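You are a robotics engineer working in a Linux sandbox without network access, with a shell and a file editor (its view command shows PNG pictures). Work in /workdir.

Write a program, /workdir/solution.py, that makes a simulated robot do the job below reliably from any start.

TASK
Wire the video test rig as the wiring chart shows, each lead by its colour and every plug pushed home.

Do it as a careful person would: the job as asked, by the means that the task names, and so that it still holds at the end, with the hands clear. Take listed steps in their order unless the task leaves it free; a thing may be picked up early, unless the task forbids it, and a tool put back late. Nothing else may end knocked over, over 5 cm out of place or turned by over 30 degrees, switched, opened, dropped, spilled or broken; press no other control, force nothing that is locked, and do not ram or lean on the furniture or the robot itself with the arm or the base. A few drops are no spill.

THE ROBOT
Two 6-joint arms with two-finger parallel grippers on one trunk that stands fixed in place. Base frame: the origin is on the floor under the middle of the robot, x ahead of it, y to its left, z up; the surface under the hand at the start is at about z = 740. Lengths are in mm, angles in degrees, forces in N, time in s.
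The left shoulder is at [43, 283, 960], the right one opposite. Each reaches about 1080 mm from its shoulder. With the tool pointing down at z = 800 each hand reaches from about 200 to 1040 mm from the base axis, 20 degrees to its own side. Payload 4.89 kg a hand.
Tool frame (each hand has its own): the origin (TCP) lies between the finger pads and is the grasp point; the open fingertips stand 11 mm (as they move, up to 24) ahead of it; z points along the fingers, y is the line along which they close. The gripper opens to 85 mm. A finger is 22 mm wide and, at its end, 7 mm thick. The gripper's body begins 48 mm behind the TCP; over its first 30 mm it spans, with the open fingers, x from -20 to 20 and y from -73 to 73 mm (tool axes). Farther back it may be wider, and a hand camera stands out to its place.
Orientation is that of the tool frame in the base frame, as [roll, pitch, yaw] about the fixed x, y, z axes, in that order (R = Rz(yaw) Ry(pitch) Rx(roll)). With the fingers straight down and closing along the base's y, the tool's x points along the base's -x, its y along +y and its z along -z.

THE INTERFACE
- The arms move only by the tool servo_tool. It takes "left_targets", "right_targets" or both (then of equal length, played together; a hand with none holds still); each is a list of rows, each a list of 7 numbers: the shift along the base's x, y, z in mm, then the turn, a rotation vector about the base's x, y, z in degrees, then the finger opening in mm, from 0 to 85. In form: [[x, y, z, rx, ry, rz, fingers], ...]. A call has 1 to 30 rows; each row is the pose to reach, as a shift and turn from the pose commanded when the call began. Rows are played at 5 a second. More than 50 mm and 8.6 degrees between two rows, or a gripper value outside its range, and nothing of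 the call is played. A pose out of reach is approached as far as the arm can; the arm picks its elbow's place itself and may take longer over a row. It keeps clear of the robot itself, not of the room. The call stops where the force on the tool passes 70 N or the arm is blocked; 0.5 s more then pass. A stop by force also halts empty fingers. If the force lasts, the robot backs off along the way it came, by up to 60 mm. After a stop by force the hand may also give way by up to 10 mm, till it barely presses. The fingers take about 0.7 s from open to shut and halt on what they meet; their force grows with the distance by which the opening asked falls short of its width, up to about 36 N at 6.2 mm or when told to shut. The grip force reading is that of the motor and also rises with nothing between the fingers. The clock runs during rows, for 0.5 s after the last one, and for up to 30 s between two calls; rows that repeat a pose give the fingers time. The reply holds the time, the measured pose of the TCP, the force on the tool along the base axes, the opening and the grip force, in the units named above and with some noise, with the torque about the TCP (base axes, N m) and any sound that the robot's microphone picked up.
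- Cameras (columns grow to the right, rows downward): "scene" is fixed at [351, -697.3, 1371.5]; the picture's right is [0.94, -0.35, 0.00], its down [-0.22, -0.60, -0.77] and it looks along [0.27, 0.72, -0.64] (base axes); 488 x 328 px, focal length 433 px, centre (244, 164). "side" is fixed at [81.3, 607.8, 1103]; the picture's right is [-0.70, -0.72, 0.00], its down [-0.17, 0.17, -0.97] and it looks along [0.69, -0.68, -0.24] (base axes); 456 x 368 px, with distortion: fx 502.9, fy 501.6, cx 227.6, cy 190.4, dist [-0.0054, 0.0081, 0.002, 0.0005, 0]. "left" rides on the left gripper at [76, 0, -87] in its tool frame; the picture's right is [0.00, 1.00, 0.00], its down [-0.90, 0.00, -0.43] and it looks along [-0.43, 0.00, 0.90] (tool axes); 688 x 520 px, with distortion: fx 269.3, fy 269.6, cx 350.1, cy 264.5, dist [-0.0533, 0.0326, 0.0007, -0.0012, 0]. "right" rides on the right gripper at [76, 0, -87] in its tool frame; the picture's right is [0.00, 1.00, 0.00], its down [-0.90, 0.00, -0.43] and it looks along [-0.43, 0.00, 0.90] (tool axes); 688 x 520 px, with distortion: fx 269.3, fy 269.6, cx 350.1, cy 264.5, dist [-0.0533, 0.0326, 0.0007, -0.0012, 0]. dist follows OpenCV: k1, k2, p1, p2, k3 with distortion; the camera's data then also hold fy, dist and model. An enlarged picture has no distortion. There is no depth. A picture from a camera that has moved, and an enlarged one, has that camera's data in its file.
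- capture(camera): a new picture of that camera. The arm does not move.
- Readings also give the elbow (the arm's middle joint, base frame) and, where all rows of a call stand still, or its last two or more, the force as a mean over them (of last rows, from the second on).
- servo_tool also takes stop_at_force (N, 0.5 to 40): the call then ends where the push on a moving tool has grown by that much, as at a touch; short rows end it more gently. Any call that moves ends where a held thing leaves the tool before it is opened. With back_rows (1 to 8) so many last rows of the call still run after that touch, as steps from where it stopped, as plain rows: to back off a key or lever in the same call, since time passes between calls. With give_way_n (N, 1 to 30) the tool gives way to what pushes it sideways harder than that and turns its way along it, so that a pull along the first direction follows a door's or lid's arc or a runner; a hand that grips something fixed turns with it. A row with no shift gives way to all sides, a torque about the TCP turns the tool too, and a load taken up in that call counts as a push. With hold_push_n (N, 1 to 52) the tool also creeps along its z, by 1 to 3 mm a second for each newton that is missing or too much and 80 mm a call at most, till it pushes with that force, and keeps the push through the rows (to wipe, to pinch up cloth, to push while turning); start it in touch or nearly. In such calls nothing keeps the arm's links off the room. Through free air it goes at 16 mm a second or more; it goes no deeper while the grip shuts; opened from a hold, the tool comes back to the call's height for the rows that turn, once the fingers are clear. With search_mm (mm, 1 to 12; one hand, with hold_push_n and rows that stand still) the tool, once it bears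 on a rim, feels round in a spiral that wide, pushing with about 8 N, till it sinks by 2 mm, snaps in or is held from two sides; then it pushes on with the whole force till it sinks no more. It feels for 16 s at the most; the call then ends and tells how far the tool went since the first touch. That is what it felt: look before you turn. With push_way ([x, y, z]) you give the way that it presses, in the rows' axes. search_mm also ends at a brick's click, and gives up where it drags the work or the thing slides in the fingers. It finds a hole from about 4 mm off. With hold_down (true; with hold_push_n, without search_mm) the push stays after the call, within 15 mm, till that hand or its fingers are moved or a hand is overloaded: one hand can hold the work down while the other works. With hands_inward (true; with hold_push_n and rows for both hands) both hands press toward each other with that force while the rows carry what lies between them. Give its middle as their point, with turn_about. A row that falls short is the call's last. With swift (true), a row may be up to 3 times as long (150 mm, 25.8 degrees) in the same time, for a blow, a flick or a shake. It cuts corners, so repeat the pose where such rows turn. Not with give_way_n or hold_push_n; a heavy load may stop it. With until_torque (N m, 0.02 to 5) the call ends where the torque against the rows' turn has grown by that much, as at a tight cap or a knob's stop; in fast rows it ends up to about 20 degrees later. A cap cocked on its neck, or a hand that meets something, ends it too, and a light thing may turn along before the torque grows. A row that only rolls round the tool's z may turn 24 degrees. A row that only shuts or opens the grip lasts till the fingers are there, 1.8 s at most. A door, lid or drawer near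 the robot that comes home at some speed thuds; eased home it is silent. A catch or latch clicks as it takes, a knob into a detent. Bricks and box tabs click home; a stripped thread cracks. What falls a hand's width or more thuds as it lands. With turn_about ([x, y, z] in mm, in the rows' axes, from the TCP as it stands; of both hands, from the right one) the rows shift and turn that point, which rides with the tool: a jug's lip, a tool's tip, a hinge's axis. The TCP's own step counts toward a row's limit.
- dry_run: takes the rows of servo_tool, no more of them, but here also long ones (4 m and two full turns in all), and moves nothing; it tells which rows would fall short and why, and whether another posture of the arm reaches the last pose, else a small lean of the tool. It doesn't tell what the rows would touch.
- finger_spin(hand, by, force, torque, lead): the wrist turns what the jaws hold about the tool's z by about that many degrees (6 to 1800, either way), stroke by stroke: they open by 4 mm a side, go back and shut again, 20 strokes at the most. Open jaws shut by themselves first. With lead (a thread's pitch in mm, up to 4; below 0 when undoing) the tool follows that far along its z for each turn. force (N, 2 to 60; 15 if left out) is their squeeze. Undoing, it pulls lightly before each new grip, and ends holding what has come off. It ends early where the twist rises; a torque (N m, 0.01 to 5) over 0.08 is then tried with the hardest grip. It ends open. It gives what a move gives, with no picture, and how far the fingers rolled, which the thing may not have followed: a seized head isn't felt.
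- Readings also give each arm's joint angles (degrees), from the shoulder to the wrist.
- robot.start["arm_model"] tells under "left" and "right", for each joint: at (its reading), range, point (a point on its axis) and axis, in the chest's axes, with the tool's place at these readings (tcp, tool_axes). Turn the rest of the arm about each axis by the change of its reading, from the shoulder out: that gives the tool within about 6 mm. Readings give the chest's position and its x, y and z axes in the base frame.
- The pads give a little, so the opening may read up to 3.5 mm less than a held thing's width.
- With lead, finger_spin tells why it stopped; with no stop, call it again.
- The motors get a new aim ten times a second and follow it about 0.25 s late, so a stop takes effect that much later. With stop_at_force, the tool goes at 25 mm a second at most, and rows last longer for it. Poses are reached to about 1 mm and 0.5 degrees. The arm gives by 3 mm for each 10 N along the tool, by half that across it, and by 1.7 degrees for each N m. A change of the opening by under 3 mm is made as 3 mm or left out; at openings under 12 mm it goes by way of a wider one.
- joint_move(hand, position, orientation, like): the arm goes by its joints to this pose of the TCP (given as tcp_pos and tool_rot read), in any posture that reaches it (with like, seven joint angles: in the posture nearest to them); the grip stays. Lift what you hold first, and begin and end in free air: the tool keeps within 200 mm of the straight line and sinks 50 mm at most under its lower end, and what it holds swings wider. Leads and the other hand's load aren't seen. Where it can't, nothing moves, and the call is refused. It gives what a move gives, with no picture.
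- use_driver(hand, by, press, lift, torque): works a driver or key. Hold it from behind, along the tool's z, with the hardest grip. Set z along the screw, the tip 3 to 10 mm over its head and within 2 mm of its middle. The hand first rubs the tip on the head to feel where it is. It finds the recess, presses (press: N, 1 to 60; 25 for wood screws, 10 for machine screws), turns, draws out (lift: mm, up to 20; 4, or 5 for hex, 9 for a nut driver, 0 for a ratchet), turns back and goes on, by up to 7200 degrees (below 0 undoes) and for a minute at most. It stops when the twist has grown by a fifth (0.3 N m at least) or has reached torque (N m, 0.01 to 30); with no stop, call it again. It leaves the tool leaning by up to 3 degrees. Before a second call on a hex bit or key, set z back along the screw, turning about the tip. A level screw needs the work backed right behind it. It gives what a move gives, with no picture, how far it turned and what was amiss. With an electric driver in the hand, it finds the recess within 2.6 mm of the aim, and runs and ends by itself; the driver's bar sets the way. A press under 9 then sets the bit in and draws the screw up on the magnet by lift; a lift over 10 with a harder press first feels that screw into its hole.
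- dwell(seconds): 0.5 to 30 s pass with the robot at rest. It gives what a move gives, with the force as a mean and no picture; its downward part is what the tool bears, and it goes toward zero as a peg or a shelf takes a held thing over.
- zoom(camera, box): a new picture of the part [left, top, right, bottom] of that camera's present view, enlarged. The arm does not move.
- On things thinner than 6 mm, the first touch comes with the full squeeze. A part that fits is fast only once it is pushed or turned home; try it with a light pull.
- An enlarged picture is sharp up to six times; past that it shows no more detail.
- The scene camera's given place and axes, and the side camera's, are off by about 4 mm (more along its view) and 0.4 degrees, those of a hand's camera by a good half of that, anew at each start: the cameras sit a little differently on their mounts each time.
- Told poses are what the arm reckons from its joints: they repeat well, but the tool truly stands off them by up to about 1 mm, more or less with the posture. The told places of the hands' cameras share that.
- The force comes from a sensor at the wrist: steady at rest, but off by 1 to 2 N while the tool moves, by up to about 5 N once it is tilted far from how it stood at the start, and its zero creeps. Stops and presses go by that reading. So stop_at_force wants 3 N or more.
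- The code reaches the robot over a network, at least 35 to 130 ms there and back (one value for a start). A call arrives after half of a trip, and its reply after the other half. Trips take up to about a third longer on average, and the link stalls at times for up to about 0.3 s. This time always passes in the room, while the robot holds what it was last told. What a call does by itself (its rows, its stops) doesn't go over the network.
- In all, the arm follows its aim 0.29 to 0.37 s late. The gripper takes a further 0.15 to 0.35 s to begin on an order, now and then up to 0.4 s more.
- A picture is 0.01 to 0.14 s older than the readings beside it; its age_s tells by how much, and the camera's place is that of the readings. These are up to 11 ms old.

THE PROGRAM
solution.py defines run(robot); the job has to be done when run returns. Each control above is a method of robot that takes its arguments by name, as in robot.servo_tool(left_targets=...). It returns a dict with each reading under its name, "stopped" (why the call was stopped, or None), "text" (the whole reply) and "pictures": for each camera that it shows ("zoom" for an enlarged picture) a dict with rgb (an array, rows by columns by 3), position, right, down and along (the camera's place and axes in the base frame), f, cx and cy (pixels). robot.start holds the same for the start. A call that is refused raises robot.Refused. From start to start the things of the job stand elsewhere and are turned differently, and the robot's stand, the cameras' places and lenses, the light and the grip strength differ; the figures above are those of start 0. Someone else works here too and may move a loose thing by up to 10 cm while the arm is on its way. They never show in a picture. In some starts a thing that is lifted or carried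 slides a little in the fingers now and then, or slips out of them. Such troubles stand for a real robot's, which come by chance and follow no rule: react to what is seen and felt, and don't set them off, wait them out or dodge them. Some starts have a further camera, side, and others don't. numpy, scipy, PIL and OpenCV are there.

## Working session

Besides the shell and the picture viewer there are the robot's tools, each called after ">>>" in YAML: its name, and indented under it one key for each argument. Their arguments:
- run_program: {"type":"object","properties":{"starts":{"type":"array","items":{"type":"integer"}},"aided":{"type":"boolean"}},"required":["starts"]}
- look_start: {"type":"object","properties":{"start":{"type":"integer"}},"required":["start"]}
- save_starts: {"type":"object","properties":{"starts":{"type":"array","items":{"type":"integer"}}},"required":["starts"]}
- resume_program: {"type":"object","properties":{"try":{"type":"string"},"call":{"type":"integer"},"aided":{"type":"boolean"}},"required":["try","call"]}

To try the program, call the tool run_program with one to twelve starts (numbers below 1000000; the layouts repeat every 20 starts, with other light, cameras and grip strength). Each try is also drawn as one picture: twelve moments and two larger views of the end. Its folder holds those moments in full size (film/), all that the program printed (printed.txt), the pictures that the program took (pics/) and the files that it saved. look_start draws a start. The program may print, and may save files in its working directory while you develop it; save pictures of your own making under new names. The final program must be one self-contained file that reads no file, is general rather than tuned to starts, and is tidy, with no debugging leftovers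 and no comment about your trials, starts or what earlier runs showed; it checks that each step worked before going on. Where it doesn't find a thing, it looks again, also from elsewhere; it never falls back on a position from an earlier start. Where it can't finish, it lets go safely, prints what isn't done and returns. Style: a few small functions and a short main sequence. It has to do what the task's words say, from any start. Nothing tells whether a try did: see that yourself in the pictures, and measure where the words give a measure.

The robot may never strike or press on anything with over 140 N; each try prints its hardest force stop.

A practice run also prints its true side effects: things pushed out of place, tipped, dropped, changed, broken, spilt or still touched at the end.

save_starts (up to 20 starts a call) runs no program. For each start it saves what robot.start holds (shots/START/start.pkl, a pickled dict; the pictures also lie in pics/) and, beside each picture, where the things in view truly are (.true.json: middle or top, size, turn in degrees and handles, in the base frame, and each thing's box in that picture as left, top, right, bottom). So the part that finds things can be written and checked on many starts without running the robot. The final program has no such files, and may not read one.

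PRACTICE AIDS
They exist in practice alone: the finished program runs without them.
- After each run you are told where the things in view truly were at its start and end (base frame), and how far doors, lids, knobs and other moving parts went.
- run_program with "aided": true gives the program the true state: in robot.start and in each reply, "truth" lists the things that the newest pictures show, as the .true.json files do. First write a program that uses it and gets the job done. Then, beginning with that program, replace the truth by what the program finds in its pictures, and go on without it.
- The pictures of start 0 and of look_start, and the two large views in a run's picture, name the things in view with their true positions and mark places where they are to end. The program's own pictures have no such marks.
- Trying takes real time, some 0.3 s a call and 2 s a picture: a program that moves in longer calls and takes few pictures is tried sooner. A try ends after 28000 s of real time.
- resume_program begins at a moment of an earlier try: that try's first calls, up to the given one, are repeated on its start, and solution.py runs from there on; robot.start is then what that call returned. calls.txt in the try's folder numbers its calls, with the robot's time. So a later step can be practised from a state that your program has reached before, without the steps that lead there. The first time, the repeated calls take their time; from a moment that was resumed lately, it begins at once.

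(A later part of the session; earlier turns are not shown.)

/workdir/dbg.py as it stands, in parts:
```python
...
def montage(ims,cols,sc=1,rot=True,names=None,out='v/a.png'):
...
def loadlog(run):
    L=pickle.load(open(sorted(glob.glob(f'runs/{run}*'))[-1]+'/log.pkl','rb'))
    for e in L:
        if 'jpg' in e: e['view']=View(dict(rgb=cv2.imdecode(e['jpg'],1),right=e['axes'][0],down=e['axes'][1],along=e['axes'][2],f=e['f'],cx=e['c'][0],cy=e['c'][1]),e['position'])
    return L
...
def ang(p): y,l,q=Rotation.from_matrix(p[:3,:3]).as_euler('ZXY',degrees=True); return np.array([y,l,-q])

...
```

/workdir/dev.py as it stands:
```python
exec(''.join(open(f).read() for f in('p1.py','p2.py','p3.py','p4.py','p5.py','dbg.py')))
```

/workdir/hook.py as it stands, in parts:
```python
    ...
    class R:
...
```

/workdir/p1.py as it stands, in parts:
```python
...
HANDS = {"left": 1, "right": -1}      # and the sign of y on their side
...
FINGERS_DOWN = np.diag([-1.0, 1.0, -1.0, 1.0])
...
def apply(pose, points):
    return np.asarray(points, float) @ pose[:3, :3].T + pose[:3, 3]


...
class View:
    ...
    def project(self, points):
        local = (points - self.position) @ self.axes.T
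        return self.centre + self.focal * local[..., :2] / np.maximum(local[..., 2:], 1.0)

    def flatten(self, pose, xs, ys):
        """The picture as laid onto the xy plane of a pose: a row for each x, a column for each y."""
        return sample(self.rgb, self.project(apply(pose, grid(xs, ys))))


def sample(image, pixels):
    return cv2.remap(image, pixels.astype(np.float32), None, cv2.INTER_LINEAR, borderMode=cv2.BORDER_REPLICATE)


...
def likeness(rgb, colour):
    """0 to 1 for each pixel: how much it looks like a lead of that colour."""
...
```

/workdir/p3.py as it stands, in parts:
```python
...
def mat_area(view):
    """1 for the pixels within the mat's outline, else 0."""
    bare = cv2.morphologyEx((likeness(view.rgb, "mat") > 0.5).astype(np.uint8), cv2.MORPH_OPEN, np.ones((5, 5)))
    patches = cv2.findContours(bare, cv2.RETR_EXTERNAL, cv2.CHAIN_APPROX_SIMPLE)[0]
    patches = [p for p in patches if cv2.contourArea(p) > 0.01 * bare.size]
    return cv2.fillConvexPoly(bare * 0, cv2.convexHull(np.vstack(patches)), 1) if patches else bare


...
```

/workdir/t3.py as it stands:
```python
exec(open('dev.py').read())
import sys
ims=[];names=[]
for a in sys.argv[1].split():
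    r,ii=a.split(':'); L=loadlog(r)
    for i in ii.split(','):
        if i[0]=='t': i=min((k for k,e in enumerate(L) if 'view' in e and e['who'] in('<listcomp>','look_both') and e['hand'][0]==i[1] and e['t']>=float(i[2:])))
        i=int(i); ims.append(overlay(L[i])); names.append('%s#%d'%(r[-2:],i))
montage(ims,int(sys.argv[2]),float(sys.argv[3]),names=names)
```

>>> run_program:
  starts: [76,217,276,262,237,264,228,252,250,19]
  aided: true

```text
start 76: the program ran to its end; ended at 880 s after 363 calls; force stops 0; side effects: none; picture: runs/032_start76/film.png
truly, at the start (base frame, mm): video lead middle [692.0, 98.0, 753.0]; jack plug middle [692.0, 330.0, 756.0], turned -59.0 degrees; jack plug middle [692.0, -134.0, 756.0], turned -20.0 degrees; audio lead middle [661.0, -48.0, 753.0]; jack plug middle [661.0, 184.0, 756.0], turned -62.0 degrees; jack plug middle [661.0, -280.0, 756.0], turned -53.0 degrees; video lead middle [630.0, 86.0, 753.0]; jack plug middle [630.0, 318.0, 756.0], turned -62.0 degrees; jack plug middle [630.0, -146.0, 756.0], turned -53.0 degrees; video lead middle [599.0, -34.0, 753.0]; jack plug middle [599.0, 198.0, 756.0], turned -63.0 degrees; jack plug middle [599.0, -266.0, 756.0], turned -32.0 degrees; audio lead middle [568.0, 104.0, 753.0]; jack plug middle [568.0, 336.0, 756.0], turned -40.0 degrees; jack plug middle [568.0, -128.0, 756.0], turned -24.0 degrees; video lead middle [537.0, -46.0, 753.0]
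truly, at the end (base frame, mm): video lead middle [601.0, 11.0, 769.0]; jack plug middle [720.0, 92.0, 792.0], turned 71.0 degrees; jack plug middle [720.0, -72.0, 792.0], turned -91.0 degrees; audio lead middle [600.0, 241.0, 770.0]; jack plug middle [720.0, 291.0, 792.0], turned 67.0 degrees; jack plug middle [720.0, 188.0, 792.0], turned 116.0 degrees; video lead middle [600.0, -202.0, 770.0]; jack plug middle [720.0, -148.0, 792.0], turned 60.0 degrees; jack plug middle [720.0, -260.0, 792.0], turned -144.0 degrees; video lead middle [613.0, 25.0, 778.0]; jack plug middle [720.0, 156.0, 792.0], turned 57.0 degrees; jack plug middle [720.0, -104.0, 792.0], turned -125.0 degrees; audio lead middle [599.0, 280.0, 772.0]; jack plug middle [721.0, 335.0, 792.0], turned 134.0 degrees; jack plug middle [720.0, 220.0, 792.0], turned -55.0 degrees; video lead middle [599.0, 30.0, 771.0]
snapped 14 max gap -0.9

start 217: the program ran to its end; ended at 1494 s after 687 calls; force stops 0; side effects: none; picture: runs/032_start217/film.png
truly, at the start (base frame, mm): video lead middle [692.0, 98.0, 753.0]; jack plug middle [692.0, 330.0, 756.0], turned -59.0 degrees; jack plug middle [692.0, -134.0, 756.0], turned -20.0 degrees; audio lead middle [661.0, -48.0, 753.0]; jack plug middle [661.0, 184.0, 756.0], turned -62.0 degrees; jack plug middle [661.0, -280.0, 756.0], turned -53.0 degrees; video lead middle [630.0, 86.0, 753.0]; jack plug middle [630.0, 318.0, 756.0], turned -62.0 degrees; jack plug middle [630.0, -146.0, 756.0], turned -53.0 degrees; video lead middle [599.0, -34.0, 753.0]; jack plug middle [599.0, 198.0, 756.0], turned -63.0 degrees; jack plug middle [599.0, -266.0, 756.0], turned -32.0 degrees; audio lead middle [568.0, 104.0, 753.0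]; jack plug middle [568.0, 336.0, 756.0], turned -40.0 degrees; jack plug middle [568.0, -128.0, 756.0], turned -24.0 degrees; video lead middle [537.0, -46.0, 753.0]
truly, at the end (base frame, mm): video lead middle [603.0, 7.0, 769.0]; jack plug middle [720.0, 92.0, 792.0], turned 25.0 degrees; jack plug middle [720.0, -72.0, 792.0], turned 129.0 degrees; audio lead middle [624.0, 185.0, 772.0]; jack plug middle [720.0, 291.0, 792.0], turned 98.0 degrees; jack plug middle [720.0, 188.0, 792.0], turned 78.0 degrees; video lead middle [618.0, -154.0, 776.0]; jack plug middle [720.0, -148.0, 792.0], turned 69.0 degrees; jack plug middle [720.0, -260.0, 792.0], turned 123.0 degrees; video lead middle [619.0, 13.0, 769.0]; jack plug middle [720.0, 156.0, 792.0], turned -19.0 degrees; jack plug middle [720.0, -104.0, 792.0], turned 56.0 degrees; audio lead middle [582.0, 197.0, 761.0]; jack plug middle [720.0, 335.0, 792.0], turned -90.0 degrees; jack plug middle [561.0, -20.0, 756.0], turned -169.0 degrees; video lead middle [611.0, 18.0, 771.0]
snapped 12 max gap inf
Not done: one white plug is not home in its socket.
Not done: one yellow plug is not home in its socket.

start 276: the program ran to its end; ended at 871 s after 357 calls; force stops 0; side effects: none; picture: runs/032_start276/film.png
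truly, at the start (base frame, mm): video lead middle [692.0, 98.0, 753.0]; jack plug middle [692.0, 330.0, 756.0], turned -59.0 degrees; jack plug middle [692.0, -134.0, 756.0], turned -20.0 degrees; audio lead middle [661.0, -48.0, 753.0]; jack plug middle [661.0, 184.0, 756.0], turned -62.0 degrees; jack plug middle [661.0, -280.0, 756.0], turned -53.0 degrees; video lead middle [630.0, 86.0, 753.0]; jack plug middle [630.0, 318.0, 756.0], turned -62.0 degrees; jack plug middle [630.0, -146.0, 756.0], turned -53.0 degrees; video lead middle [599.0, -34.0, 753.0]; jack plug middle [599.0, 198.0, 756.0], turned -63.0 degrees; jack plug middle [599.0, -266.0, 756.0], turned -32.0 degrees; audio lead middle [568.0, 104.0, 753.0]; jack plug middle [568.0, 336.0, 756.0], turned -40.0 degrees; jack plug middle [568.0, -128.0, 756.0], turned -24.0 degrees; video lead middle [537.0, -46.0, 753.0]
truly, at the end (base frame, mm): video lead middle [602.0, 11.0, 769.0]; jack plug middle [720.0, 93.0, 792.0], turned 81.0 degrees; jack plug middle [720.0, -72.0, 792.0], turned 107.0 degrees; audio lead middle [599.0, 241.0, 770.0]; jack plug middle [720.0, 291.0, 792.0], turned 81.0 degrees; jack plug middle [720.0, 188.0, 792.0], turned 114.0 degrees; video lead middle [600.0, -202.0, 770.0]; jack plug middle [720.0, -148.0, 792.0], turned -56.0 degrees; jack plug middle [720.0, -260.0, 792.0], turned 133.0 degrees; video lead middle [613.0, 25.0, 778.0]; jack plug middle [720.0, 156.0, 792.0], turned 26.0 degrees; jack plug middle [720.0, -104.0, 792.0], turned -173.0 degrees; audio lead middle [599.0, 279.0, 772.0]; jack plug middle [720.0, 335.0, 792.0], turned -162.0 degrees; jack plug middle [720.0, 220.0, 792.0], turned -23.0 degrees; video lead middle [599.0, 30.0, 770.0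]
snapped 14 max gap 1.4

start 262: the program ran to its end; ended at 877 s after 357 calls; force stops 0; side effects: none; picture: runs/032_start262/film.png
truly, at the start (base frame, mm): video lead middle [679.0, 102.0, 753.0]; jack plug middle [678.0, 334.0, 756.0], turned -68.0 degrees; jack plug middle [680.0, -130.0, 756.0], turned -14.0 degrees; audio lead middle [649.0, -44.0, 753.0]; jack plug middle [648.0, 188.0, 756.0], turned -69.0 degrees; jack plug middle [649.0, -276.0, 756.0], turned -47.0 degrees; video lead middle [617.0, 90.0, 753.0]; jack plug middle [616.0, 322.0, 756.0], turned -69.0 degrees; jack plug middle [618.0, -142.0, 756.0], turned -47.0 degrees; video lead middle [586.0, -30.0, 753.0]; jack plug middle [586.0, 202.0, 756.0], turned -66.0 degrees; jack plug middle [587.0, -262.0, 756.0], turned -25.0 degrees; audio lead middle [555.0, 108.0, 753.0]; jack plug middle [554.0, 340.0, 756.0], turned -39.0 degrees; jack plug middle [556.0, -124.0, 756.0], turned -18.0 degrees; video lead middle [525.0, -42.0, 753.0]
truly, at the end (base frame, mm): video lead middle [589.0, 15.0, 770.0]; jack plug middle [707.0, 97.0, 792.0], turned -89.0 degrees; jack plug middle [708.0, -67.0, 792.0], turned -90.0 degrees; audio lead middle [586.0, 245.0, 770.0]; jack plug middle [707.0, 296.0, 792.0], turned 76.0 degrees; jack plug middle [707.0, 193.0, 792.0], turned -154.0 degrees; video lead middle [588.0, -198.0, 770.0]; jack plug middle [708.0, -143.0, 792.0], turned -54.0 degrees; jack plug middle [709.0, -255.0, 792.0], turned -126.0 degrees; video lead middle [600.0, 30.0, 778.0]; jack plug middle [707.0, 161.0, 792.0], turned -60.0 degrees; jack plug middle [708.0, -99.0, 792.0], turned 158.0 degrees; audio lead middle [586.0, 283.0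, 772.0]; jack plug middle [707.0, 340.0, 792.0], turned -137.0 degrees; jack plug middle [707.0, 225.0, 792.0], turned 4.0 degrees; video lead middle [586.0, 33.0, 771.0]
snapped 14 max gap 1.6

start 237: the program ran to its end; ended at 890 s after 355 calls; force stops 0; side effects: none; picture: runs/032_start237/film.png
truly, at the start (base frame, mm): video lead middle [692.0, 98.0, 753.0]; jack plug middle [692.0, 330.0, 756.0], turned -59.0 degrees; jack plug middle [692.0, -134.0, 756.0], turned -20.0 degrees; audio lead middle [661.0, -48.0, 753.0]; jack plug middle [661.0, 184.0, 756.0], turned -62.0 degrees; jack plug middle [661.0, -280.0, 756.0], turned -53.0 degrees; video lead middle [630.0, 86.0, 753.0]; jack plug middle [630.0, 318.0, 756.0], turned -62.0 degrees; jack plug middle [630.0, -146.0, 756.0], turned -53.0 degrees; video lead middle [599.0, -34.0, 753.0]; jack plug middle [599.0, 198.0, 756.0], turned -63.0 degrees; jack plug middle [599.0, -266.0, 756.0], turned -32.0 degrees; audio lead middle [568.0, 104.0, 753.0]; jack plug middle [568.0, 336.0, 756.0], turned -40.0 degrees; jack plug middle [568.0, -128.0, 756.0], turned -24.0 degrees; video lead middle [537.0, -46.0, 753.0]
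truly, at the end (base frame, mm): video lead middle [602.0, 10.0, 769.0]; jack plug middle [720.0, 92.0, 792.0], turned 80.0 degrees; jack plug middle [720.0, -73.0, 792.0], turned 106.0 degrees; audio lead middle [600.0, 241.0, 770.0]; jack plug middle [721.0, 291.0, 792.0], turned 80.0 degrees; jack plug middle [720.0, 188.0, 792.0], turned -136.0 degrees; video lead middle [600.0, -203.0, 770.0]; jack plug middle [720.0, -149.0, 792.0], turned -65.0 degrees; jack plug middle [720.0, -260.0, 792.0], turned -126.0 degrees; video lead middle [613.0, 25.0, 778.0]; jack plug middle [720.0, 156.0, 792.0], turned 35.0 degrees; jack plug middle [720.0, -105.0, 792.0], turned -130.0 degrees; audio lead middle [599.0, 279.0, 772.0]; jack plug middle [720.0, 335.0, 792.0], turned 126.0 degrees; jack plug middle [720.0, 220.0, 792.0], turned -35.0 degrees; video lead middle [600.0, 29.0, 770.0]
snapped 14 max gap 3.0

start 264: the program ran to its end; ended at 957 s after 403 calls; force stops 0; side effects: none; picture: runs/032_start264/film.png
truly, at the start (base frame, mm): video lead middle [787.0, 141.0, 753.0]; jack plug middle [785.0, 373.0, 756.0], turned -67.0 degrees; jack plug middle [788.0, -91.0, 756.0], turned -14.0 degrees; audio lead middle [756.0, -5.0, 753.0]; jack plug middle [755.0, 227.0, 756.0], turned -69.0 degrees; jack plug middle [758.0, -237.0, 756.0], turned -47.0 degrees; video lead middle [725.0, 129.0, 753.0]; jack plug middle [723.0, 361.0, 756.0], turned -69.0 degrees; jack plug middle [726.0, -103.0, 756.0], turned -47.0 degrees; video lead middle [694.0, 8.0, 753.0]; jack plug middle [693.0, 240.0, 756.0], turned -66.0 degrees; jack plug middle [696.0, -224.0, 756.0], turned -25.0 degrees; audio lead middle [663.0, 146.0, 753.0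]; jack plug middle [661.0, 378.0, 756.0], turned -39.0 degrees; jack plug middle [664.0, -86.0, 756.0], turned -18.0 degrees; video lead middle [632.0, -4.0, 753.0]
truly, at the end (base frame, mm): video lead middle [697.0, 53.0, 769.0]; jack plug middle [815.0, 136.0, 792.0], turned 81.0 degrees; jack plug middle [816.0, -29.0, 792.0], turned 114.0 degrees; audio lead middle [693.0, 283.0, 770.0]; jack plug middle [814.0, 334.0, 792.0], turned 81.0 degrees; jack plug middle [814.0, 231.0, 792.0], turned -88.0 degrees; video lead middle [698.0, -162.0, 769.0]; jack plug middle [816.0, -105.0, 792.0], turned 23.0 degrees; jack plug middle [817.0, -217.0, 792.0], turned 102.0 degrees; video lead middle [708.0, 68.0, 778.0]; jack plug middle [815.0, 199.0, 792.0], turned 43.0 degrees; jack plug middle [816.0, -61.0, 792.0], turned -148.0 degrees; audio lead middle [693.0, 325.0, 771.0]; jack plug middle [814.0, 378.0, 792.0], turned -137.0 degrees; jack plug middle [814.0, 263.0, 792.0], turned -89.0 degrees; video lead middle [694.0, 72.0, 770.0]
snapped 14 max gap 2.2

start 228: the program ran to its end; ended at 886 s after 366 calls; force stops 0; side effects: none; picture: runs/032_start228/film.png
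truly, at the start (base frame, mm): video lead middle [689.0, 192.0, 753.0]; jack plug middle [692.0, 424.0, 756.0], turned -69.0 degrees; jack plug middle [685.0, -40.0, 756.0], turned -15.0 degrees; audio lead middle [655.0, 46.0, 753.0]; jack plug middle [659.0, 278.0, 756.0], turned -70.0 degrees; jack plug middle [652.0, -186.0, 756.0], turned -48.0 degrees; video lead middle [626.0, 181.0, 753.0]; jack plug middle [630.0, 413.0, 756.0], turned -70.0 degrees; jack plug middle [623.0, -51.0, 756.0], turned -48.0 degrees; video lead middle [594.0, 61.0, 753.0]; jack plug middle [597.0, 293.0, 756.0], turned -67.0 degrees; jack plug middle [590.0, -171.0, 756.0], turned -26.0 degrees; audio lead middle [565.0, 200.0, 753.0]; jack plug middle [568.0, 432.0, 756.0], turned -40.0 degrees; jack plug middle [561.0, -32.0, 756.0], turned -19.0 degrees; video lead middle [532.0, 50.0, 753.0]
truly, at the end (base frame, mm): video lead middle [597.0, 106.0, 769.0]; jack plug middle [717.0, 186.0, 792.0], turned 79.0 degrees; jack plug middle [715.0, 21.0, 792.0], turned -104.0 degrees; audio lead middle [598.0, 336.0, 770.0]; jack plug middle [720.0, 385.0, 792.0], turned 76.0 degrees; jack plug middle [718.0, 281.0, 792.0], turned -90.0 degrees; video lead middle [592.0, -107.0, 770.0]; jack plug middle [713.0, -54.0, 792.0], turned -16.0 degrees; jack plug middle [712.0, -167.0, 792.0], turned -109.0 degrees; video lead middle [609.0, 120.0, 778.0]; jack plug middle [718.0, 249.0, 792.0], turned 56.0 degrees; jack plug middle [714.0, -10.0, 792.0], turned -127.0 degrees; audio lead middle [599.0, 376.0, 772.0]; jack plug middle [721.0, 428.0, 792.0], turned 143.0 degrees; jack plug middle [719.0, 313.0, 792.0], turned -88.0 degrees; video lead middle [595.0, 125.0, 770.0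]
snapped 14 max gap 3.4

start 252: the program ran to its end; ended at 885 s after 360 calls; force stops 0; side effects: none; picture: runs/032_start252/film.png
truly, at the start (base frame, mm): video lead middle [674.0, 40.0, 753.0]; jack plug middle [673.0, 272.0, 756.0], turned -68.0 degrees; jack plug middle [674.0, -192.0, 756.0], turned -14.0 degrees; audio lead middle [643.0, -106.0, 753.0]; jack plug middle [642.0, 126.0, 756.0], turned -69.0 degrees; jack plug middle [643.0, -338.0, 756.0], turned -47.0 degrees; video lead middle [611.0, 28.0, 753.0]; jack plug middle [611.0, 260.0, 756.0], turned -69.0 degrees; jack plug middle [612.0, -204.0, 756.0], turned -47.0 degrees; video lead middle [581.0, -92.0, 753.0]; jack plug middle [580.0, 140.0, 756.0], turned -67.0 degrees; jack plug middle [581.0, -324.0, 756.0], turned -25.0 degrees; audio lead middle [550.0, 46.0, 753.0]; jack plug middle [549.0, 278.0, 756.0], turned -39.0 degrees; jack plug middle [550.0, -186.0, 756.0], turned -18.0 degrees; video lead middle [519.0, -104.0, 753.0]
truly, at the end (base frame, mm): video lead middle [584.0, -47.0, 769.0]; jack plug middle [702.0, 35.0, 792.0], turned 82.0 degrees; jack plug middle [702.0, -130.0, 792.0], turned 105.0 degrees; audio lead middle [581.0, 183.0, 770.0]; jack plug middle [702.0, 233.0, 792.0], turned 83.0 degrees; jack plug middle [702.0, 131.0, 792.0], turned 144.0 degrees; video lead middle [582.0, -261.0, 770.0]; jack plug middle [702.0, -206.0, 792.0], turned 17.0 degrees; jack plug middle [703.0, -318.0, 792.0], turned 116.0 degrees; video lead middle [595.0, -33.0, 778.0]; jack plug middle [702.0, 99.0, 792.0], turned 60.0 degrees; jack plug middle [702.0, -162.0, 792.0], turned -167.0 degrees; audio lead middle [580.0, 221.0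, 772.0]; jack plug middle [701.0, 277.0, 792.0], turned -135.0 degrees; jack plug middle [702.0, 163.0, 792.0], turned 48.0 degrees; video lead middle [581.0, -28.0, 770.0]
snapped 14 max gap 3.4

start 250: the program ran to its end; ended at 878 s after 356 calls; force stops 0; side effects: none; picture: runs/032_start250/film.png
truly, at the start (base frame, mm): video lead middle [703.0, 68.0, 753.0]; jack plug middle [542.0, 235.0, 756.0], turned -24.0 degrees; jack plug middle [863.0, -100.0, 756.0], turned 30.0 degrees; audio lead middle [781.0, -59.0, 753.0]; jack plug middle [620.0, 108.0, 756.0], turned -26.0 degrees; jack plug middle [942.0, -226.0, 756.0], turned -4.0 degrees; video lead middle [666.0, 16.0, 753.0]; jack plug middle [505.0, 183.0, 756.0], turned -26.0 degrees; jack plug middle [827.0, -151.0, 756.0], turned -4.0 degrees; video lead middle [727.0, -92.0, 753.0]; jack plug middle [566.0, 75.0, 756.0], turned -23.0 degrees; jack plug middle [888.0, -259.0, 756.0], turned 19.0 degrees; audio lead middle [609.0, -14.0, 753.0]; jack plug middle [448.0, 153.0, 756.0], turned 5.0 degrees; jack plug middle [770.0, -181.0, 756.0], turned 25.0 degrees; video lead middle [690.0, -144.0, 753.0]
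truly, at the end (base frame, mm): video lead middle [698.0, -58.0, 769.0]; jack plug middle [727.0, 83.0, 792.0], turned 118.0 degrees; jack plug middle [841.0, -36.0, 792.0], turned 155.0 degrees; audio lead middle [537.0, 107.0, 770.0]; jack plug middle [589.0, 227.0, 792.0], turned -20.0 degrees; jack plug middle [661.0, 152.0, 792.0], turned -81.0 degrees; video lead middle [845.0, -213.0, 770.0]; jack plug middle [894.0, -90.0, 792.0], turned -45.0 degrees; jack plug middle [971.0, -171.0, 792.0], turned -69.0 degrees; video lead middle [696.0, -39.0, 778.0]; jack plug middle [683.0, 129.0, 792.0], turned 107.0 degrees; jack plug middle [863.0, -59.0, 792.0], turned -160.0 degrees; audio lead middle [510.0, 134.0, 772.0]; jack plug middle [559.0, 258.0, 792.0], turned -96.0 degrees; jack plug middle [638.0, 176.0, 792.0], turned 66.0 degrees; video lead middle [683.0, -46.0, 770.0]
snapped 14 max gap 4.2

start 19: the program ran to its end; ended at 873 s after 363 calls; force stops 0; side effects: none; picture: runs/032_start19/film.png
truly, at the start (base frame, mm): video lead middle [692.0, 98.0, 753.0]; jack plug middle [692.0, 330.0, 756.0], turned -59.0 degrees; jack plug middle [692.0, -134.0, 756.0], turned -20.0 degrees; audio lead middle [661.0, -48.0, 753.0]; jack plug middle [661.0, 184.0, 756.0], turned -62.0 degrees; jack plug middle [661.0, -280.0, 756.0], turned -53.0 degrees; video lead middle [630.0, 86.0, 753.0]; jack plug middle [630.0, 318.0, 756.0], turned -62.0 degrees; jack plug middle [630.0, -146.0, 756.0], turned -53.0 degrees; video lead middle [599.0, -34.0, 753.0]; jack plug middle [599.0, 198.0, 756.0], turned -63.0 degrees; jack plug middle [599.0, -266.0, 756.0], turned -32.0 degrees; audio lead middle [568.0, 104.0, 753.0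]; jack plug middle [568.0, 336.0, 756.0], turned -40.0 degrees; jack plug middle [568.0, -128.0, 756.0], turned -24.0 degrees; video lead middle [537.0, -46.0, 753.0]
truly, at the end (base frame, mm): video lead middle [602.0, 11.0, 769.0]; jack plug middle [720.0, 93.0, 792.0], turned 70.0 degrees; jack plug middle [720.0, -72.0, 792.0], turned 104.0 degrees; audio lead middle [600.0, 241.0, 770.0]; jack plug middle [720.0, 291.0, 792.0], turned 69.0 degrees; jack plug middle [720.0, 188.0, 792.0], turned 178.0 degrees; video lead middle [600.0, -203.0, 770.0]; jack plug middle [720.0, -148.0, 792.0], turned 58.0 degrees; jack plug middle [720.0, -260.0, 792.0], turned 135.0 degrees; video lead middle [613.0, 26.0, 778.0]; jack plug middle [720.0, 156.0, 792.0], turned 44.0 degrees; jack plug middle [720.0, -104.0, 792.0], turned 132.0 degrees; audio lead middle [599.0, 280.0, 772.0]; jack plug middle [720.0, 335.0, 792.0], turned 163.0 degrees; jack plug middle [720.0, 220.0, 792.0], turned -42.0 degrees; video lead middle [599.0, 29.0, 770.0]
snapped 14 max gap 1.0
```

```bash
cd /workdir; python stats4.py 032 420; grep -E " wire " runs/032_start217/trace.txt | tr '\n' ' '; python t3.py "032_start217:tl33,tr33,tl140,tr140" 2 0.8
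```

```text
032_start19
032_start217
    172 yellow: T172 * T249 @2,22,43/0 !pick T272 @2,22,44/0 !pick T294 @2,22,43/0 !pick T316 @2,22,42/0 !pick T339 @2,22,42/0 !pick T361 @2,22,42/0 !pick T383 @2,22,43/-0 !pick
    402 green: T402 * T486 @-224,-138,7/-96 *
    697 white: T697 !pick T765 @-152,319,5/49 !pick T841 @-148,318,7/35 !pick T917 @-149,320,7/22 * T1000 @0,297,39/0 !pick T1030 @0,297,40/0 !pick T1060 @0,297,40/0 !pick T1090 @0,296,41/-0 !pick
    1112 red: T1112 * T1194 @1,118,41/0 !pick T1224 @1,118,41/0 !pick T1253 @1,118,40/0 !pick T1282 @-119,-226,7/-85 *
032_start228
032_start237
032_start250
032_start252
032_start262
032_start264
    620 purple: T620 SLIP !carry T704 @-106,285,6/90 @-100,-202,6/-81 * *
032_start276
032_start76
   49 wire blue   172 wire yellow   402 wire green   571 wire purple   697 wire white  1112 wire red  1354 wire orange 
```

View /workdir/v/a.png

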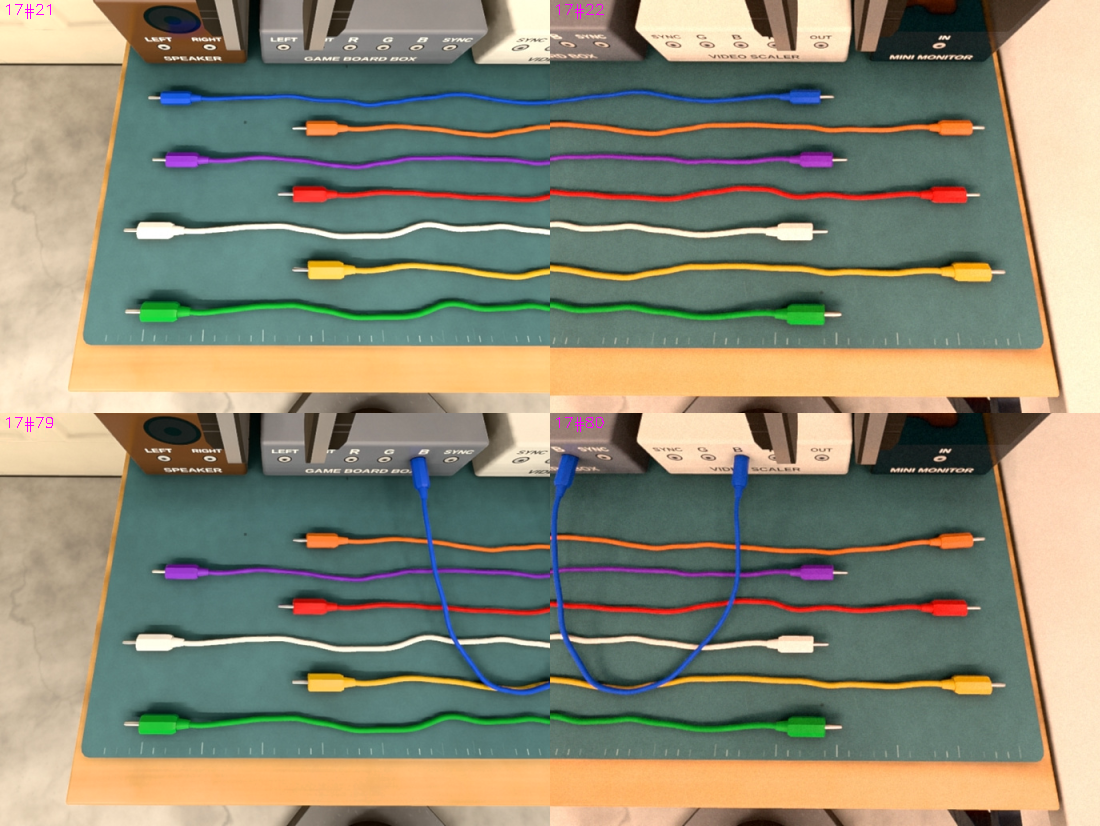

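```bash
cd /workdir && cat > t11.py <<'E'
exec(open('dev.py').read())
rows=[]; seen=set()
hsv=lambda c: cv2.cvtColor(np.float32([[c]])/255,cv2.COLOR_RGB2HSV)[0,0]
for d in sorted(glob.glob('runs/01[4-8]*')+glob.glob('runs/02[67]*')+glob.glob('runs/032*')):
    st=d.split('start')[1]
    if st in seen: continue
    seen.add(st)
    L=loadlog(d[5:]); R=[e for e in L if e['who']=='rig'][0]
    for hand in HANDS:
        e=[e for e in L if e['who']=='calibrate' and e['hand']==hand][0]; v=e['view']; v.position=apply(e['tool'],R['mount'][hand])
        pts=np.array([[[11,s*(e['gap']/2+y),z] for s in(-1,1) for y in(3,4,5) for z in range(-10,20,2)]],float)
        pad=sample(v.rgb,v.project(apply(e['tool'],pts))).mean((0,1))
        O=[e for e in L if e['who']=='look_both' and e['hand']==hand and abs(ang(e['tool']@FINGERS_DOWN)[2]+5)<1][0]
        mat=np.median(O['view'].flatten(R['rig'],np.arange(-230,-30),HANDS[hand]*np.arange(50,320)),(0,1))
        rows.append((st+hand[0],pad,mat))
pickle.dump(rows,open('pads.pkl','wb'))
P=np.array([r[1] for r in rows]); M=np.array([r[2] for r in rows]); P/=P[:,1:2]
print('pad ratio mean',P.mean(0),'sd',P.std(0))
for name,X in(('raw',M),('wb',M/P*P.mean(0))):
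    H=np.array([hsv(m) for m in X]); print(name,'hue %.1f sd %.1f [%.0f %.0f] sat %.2f sd %.2f [%.2f %.2f]'%(H[:,0].mean(),H[:,0].std(),H[:,0].min(),H[:,0].max(),H[:,1].mean(),H[:,1].std(),H[:,1].min(),H[:,1].max()), 'B/G sd %.3f R/G sd %.3f'%((X[:,2]/X[:,1]).std(),(X[:,0]/X[:,1]).std()))
for r,p in zip(rows,P):
    if r[0][:-1] in('217','276','237','76','252'): print(r[0],r[1],p,r[2],hsv(r[2])[:2],hsv(r[2]/p*P.mean(0))[:2])
L=loadlog('032_start217'); montage([mat_area(L[22]['view'])*255,likeness(L[22]['view'].rgb,'mat')],2,0.6)
E
python t11.py
```

```text
pad ratio mean [1.04 1.   0.95] sd [0.04 0.   0.04]
raw hue 181.2 sd 7.2 [150 194] sat 0.39 sd 0.06 [0.18 0.55] B/G sd 0.045 R/G sd 0.049
wb hue 182.1 sd 1.6 [178 187] sat 0.38 sd 0.04 [0.30 0.48] B/G sd 0.011 R/G sd 0.034
76l [192.35 189.35 178.69] [1.02 1.   0.94] [ 96.47 154.22 156.31] [182.09   0.38] [182.42   0.37]
76r [115.6  112.35 106.5 ] [1.03 1.   0.95] [61.65 95.   95.88] [181.53   0.36] [181.06   0.35]
217l [184.93 170.8  153.42] [1.08 1.   0.9 ] [ 88.78 126.18 122.41] [173.95   0.3 ] [183.61   0.34]
217r [177.2  144.03 123.54] [1.23 1.   0.86] [ 90.62 111.   100.84] [150.07   0.18] [180.19   0.31]
237l [113.58 113.3  115.53] [1.   1.   1.02] [49.85 87.   97.92] [193.63   0.49] [185.79   0.43]
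237r [103.82 102.74 103.11] [1.01 1.   1.  ] [54.16 87.69 95.14] [190.91   0.43] [183.39   0.38]
252l [146.68 145.58 145.41] [1.01 1.   1.  ] [ 71.15 114.   123.05] [190.47   0.42] [183.41   0.37]
252r [133.68 139.9  144.59] [0.96 1.   1.03] [ 57.43  94.78 105.25] [193.13   0.45] [182.61   0.35]
276l [166.06 152.33 135.97] [1.09 1.   0.89] [ 72.16 107.17 102.96] [172.79   0.33] [182.77   0.37]
276r [165.94 142.2  121.38] [1.17 1.   0.85] [ 81.56 110.9   99.75] [157.19   0.26] [179.28   0.34]
```

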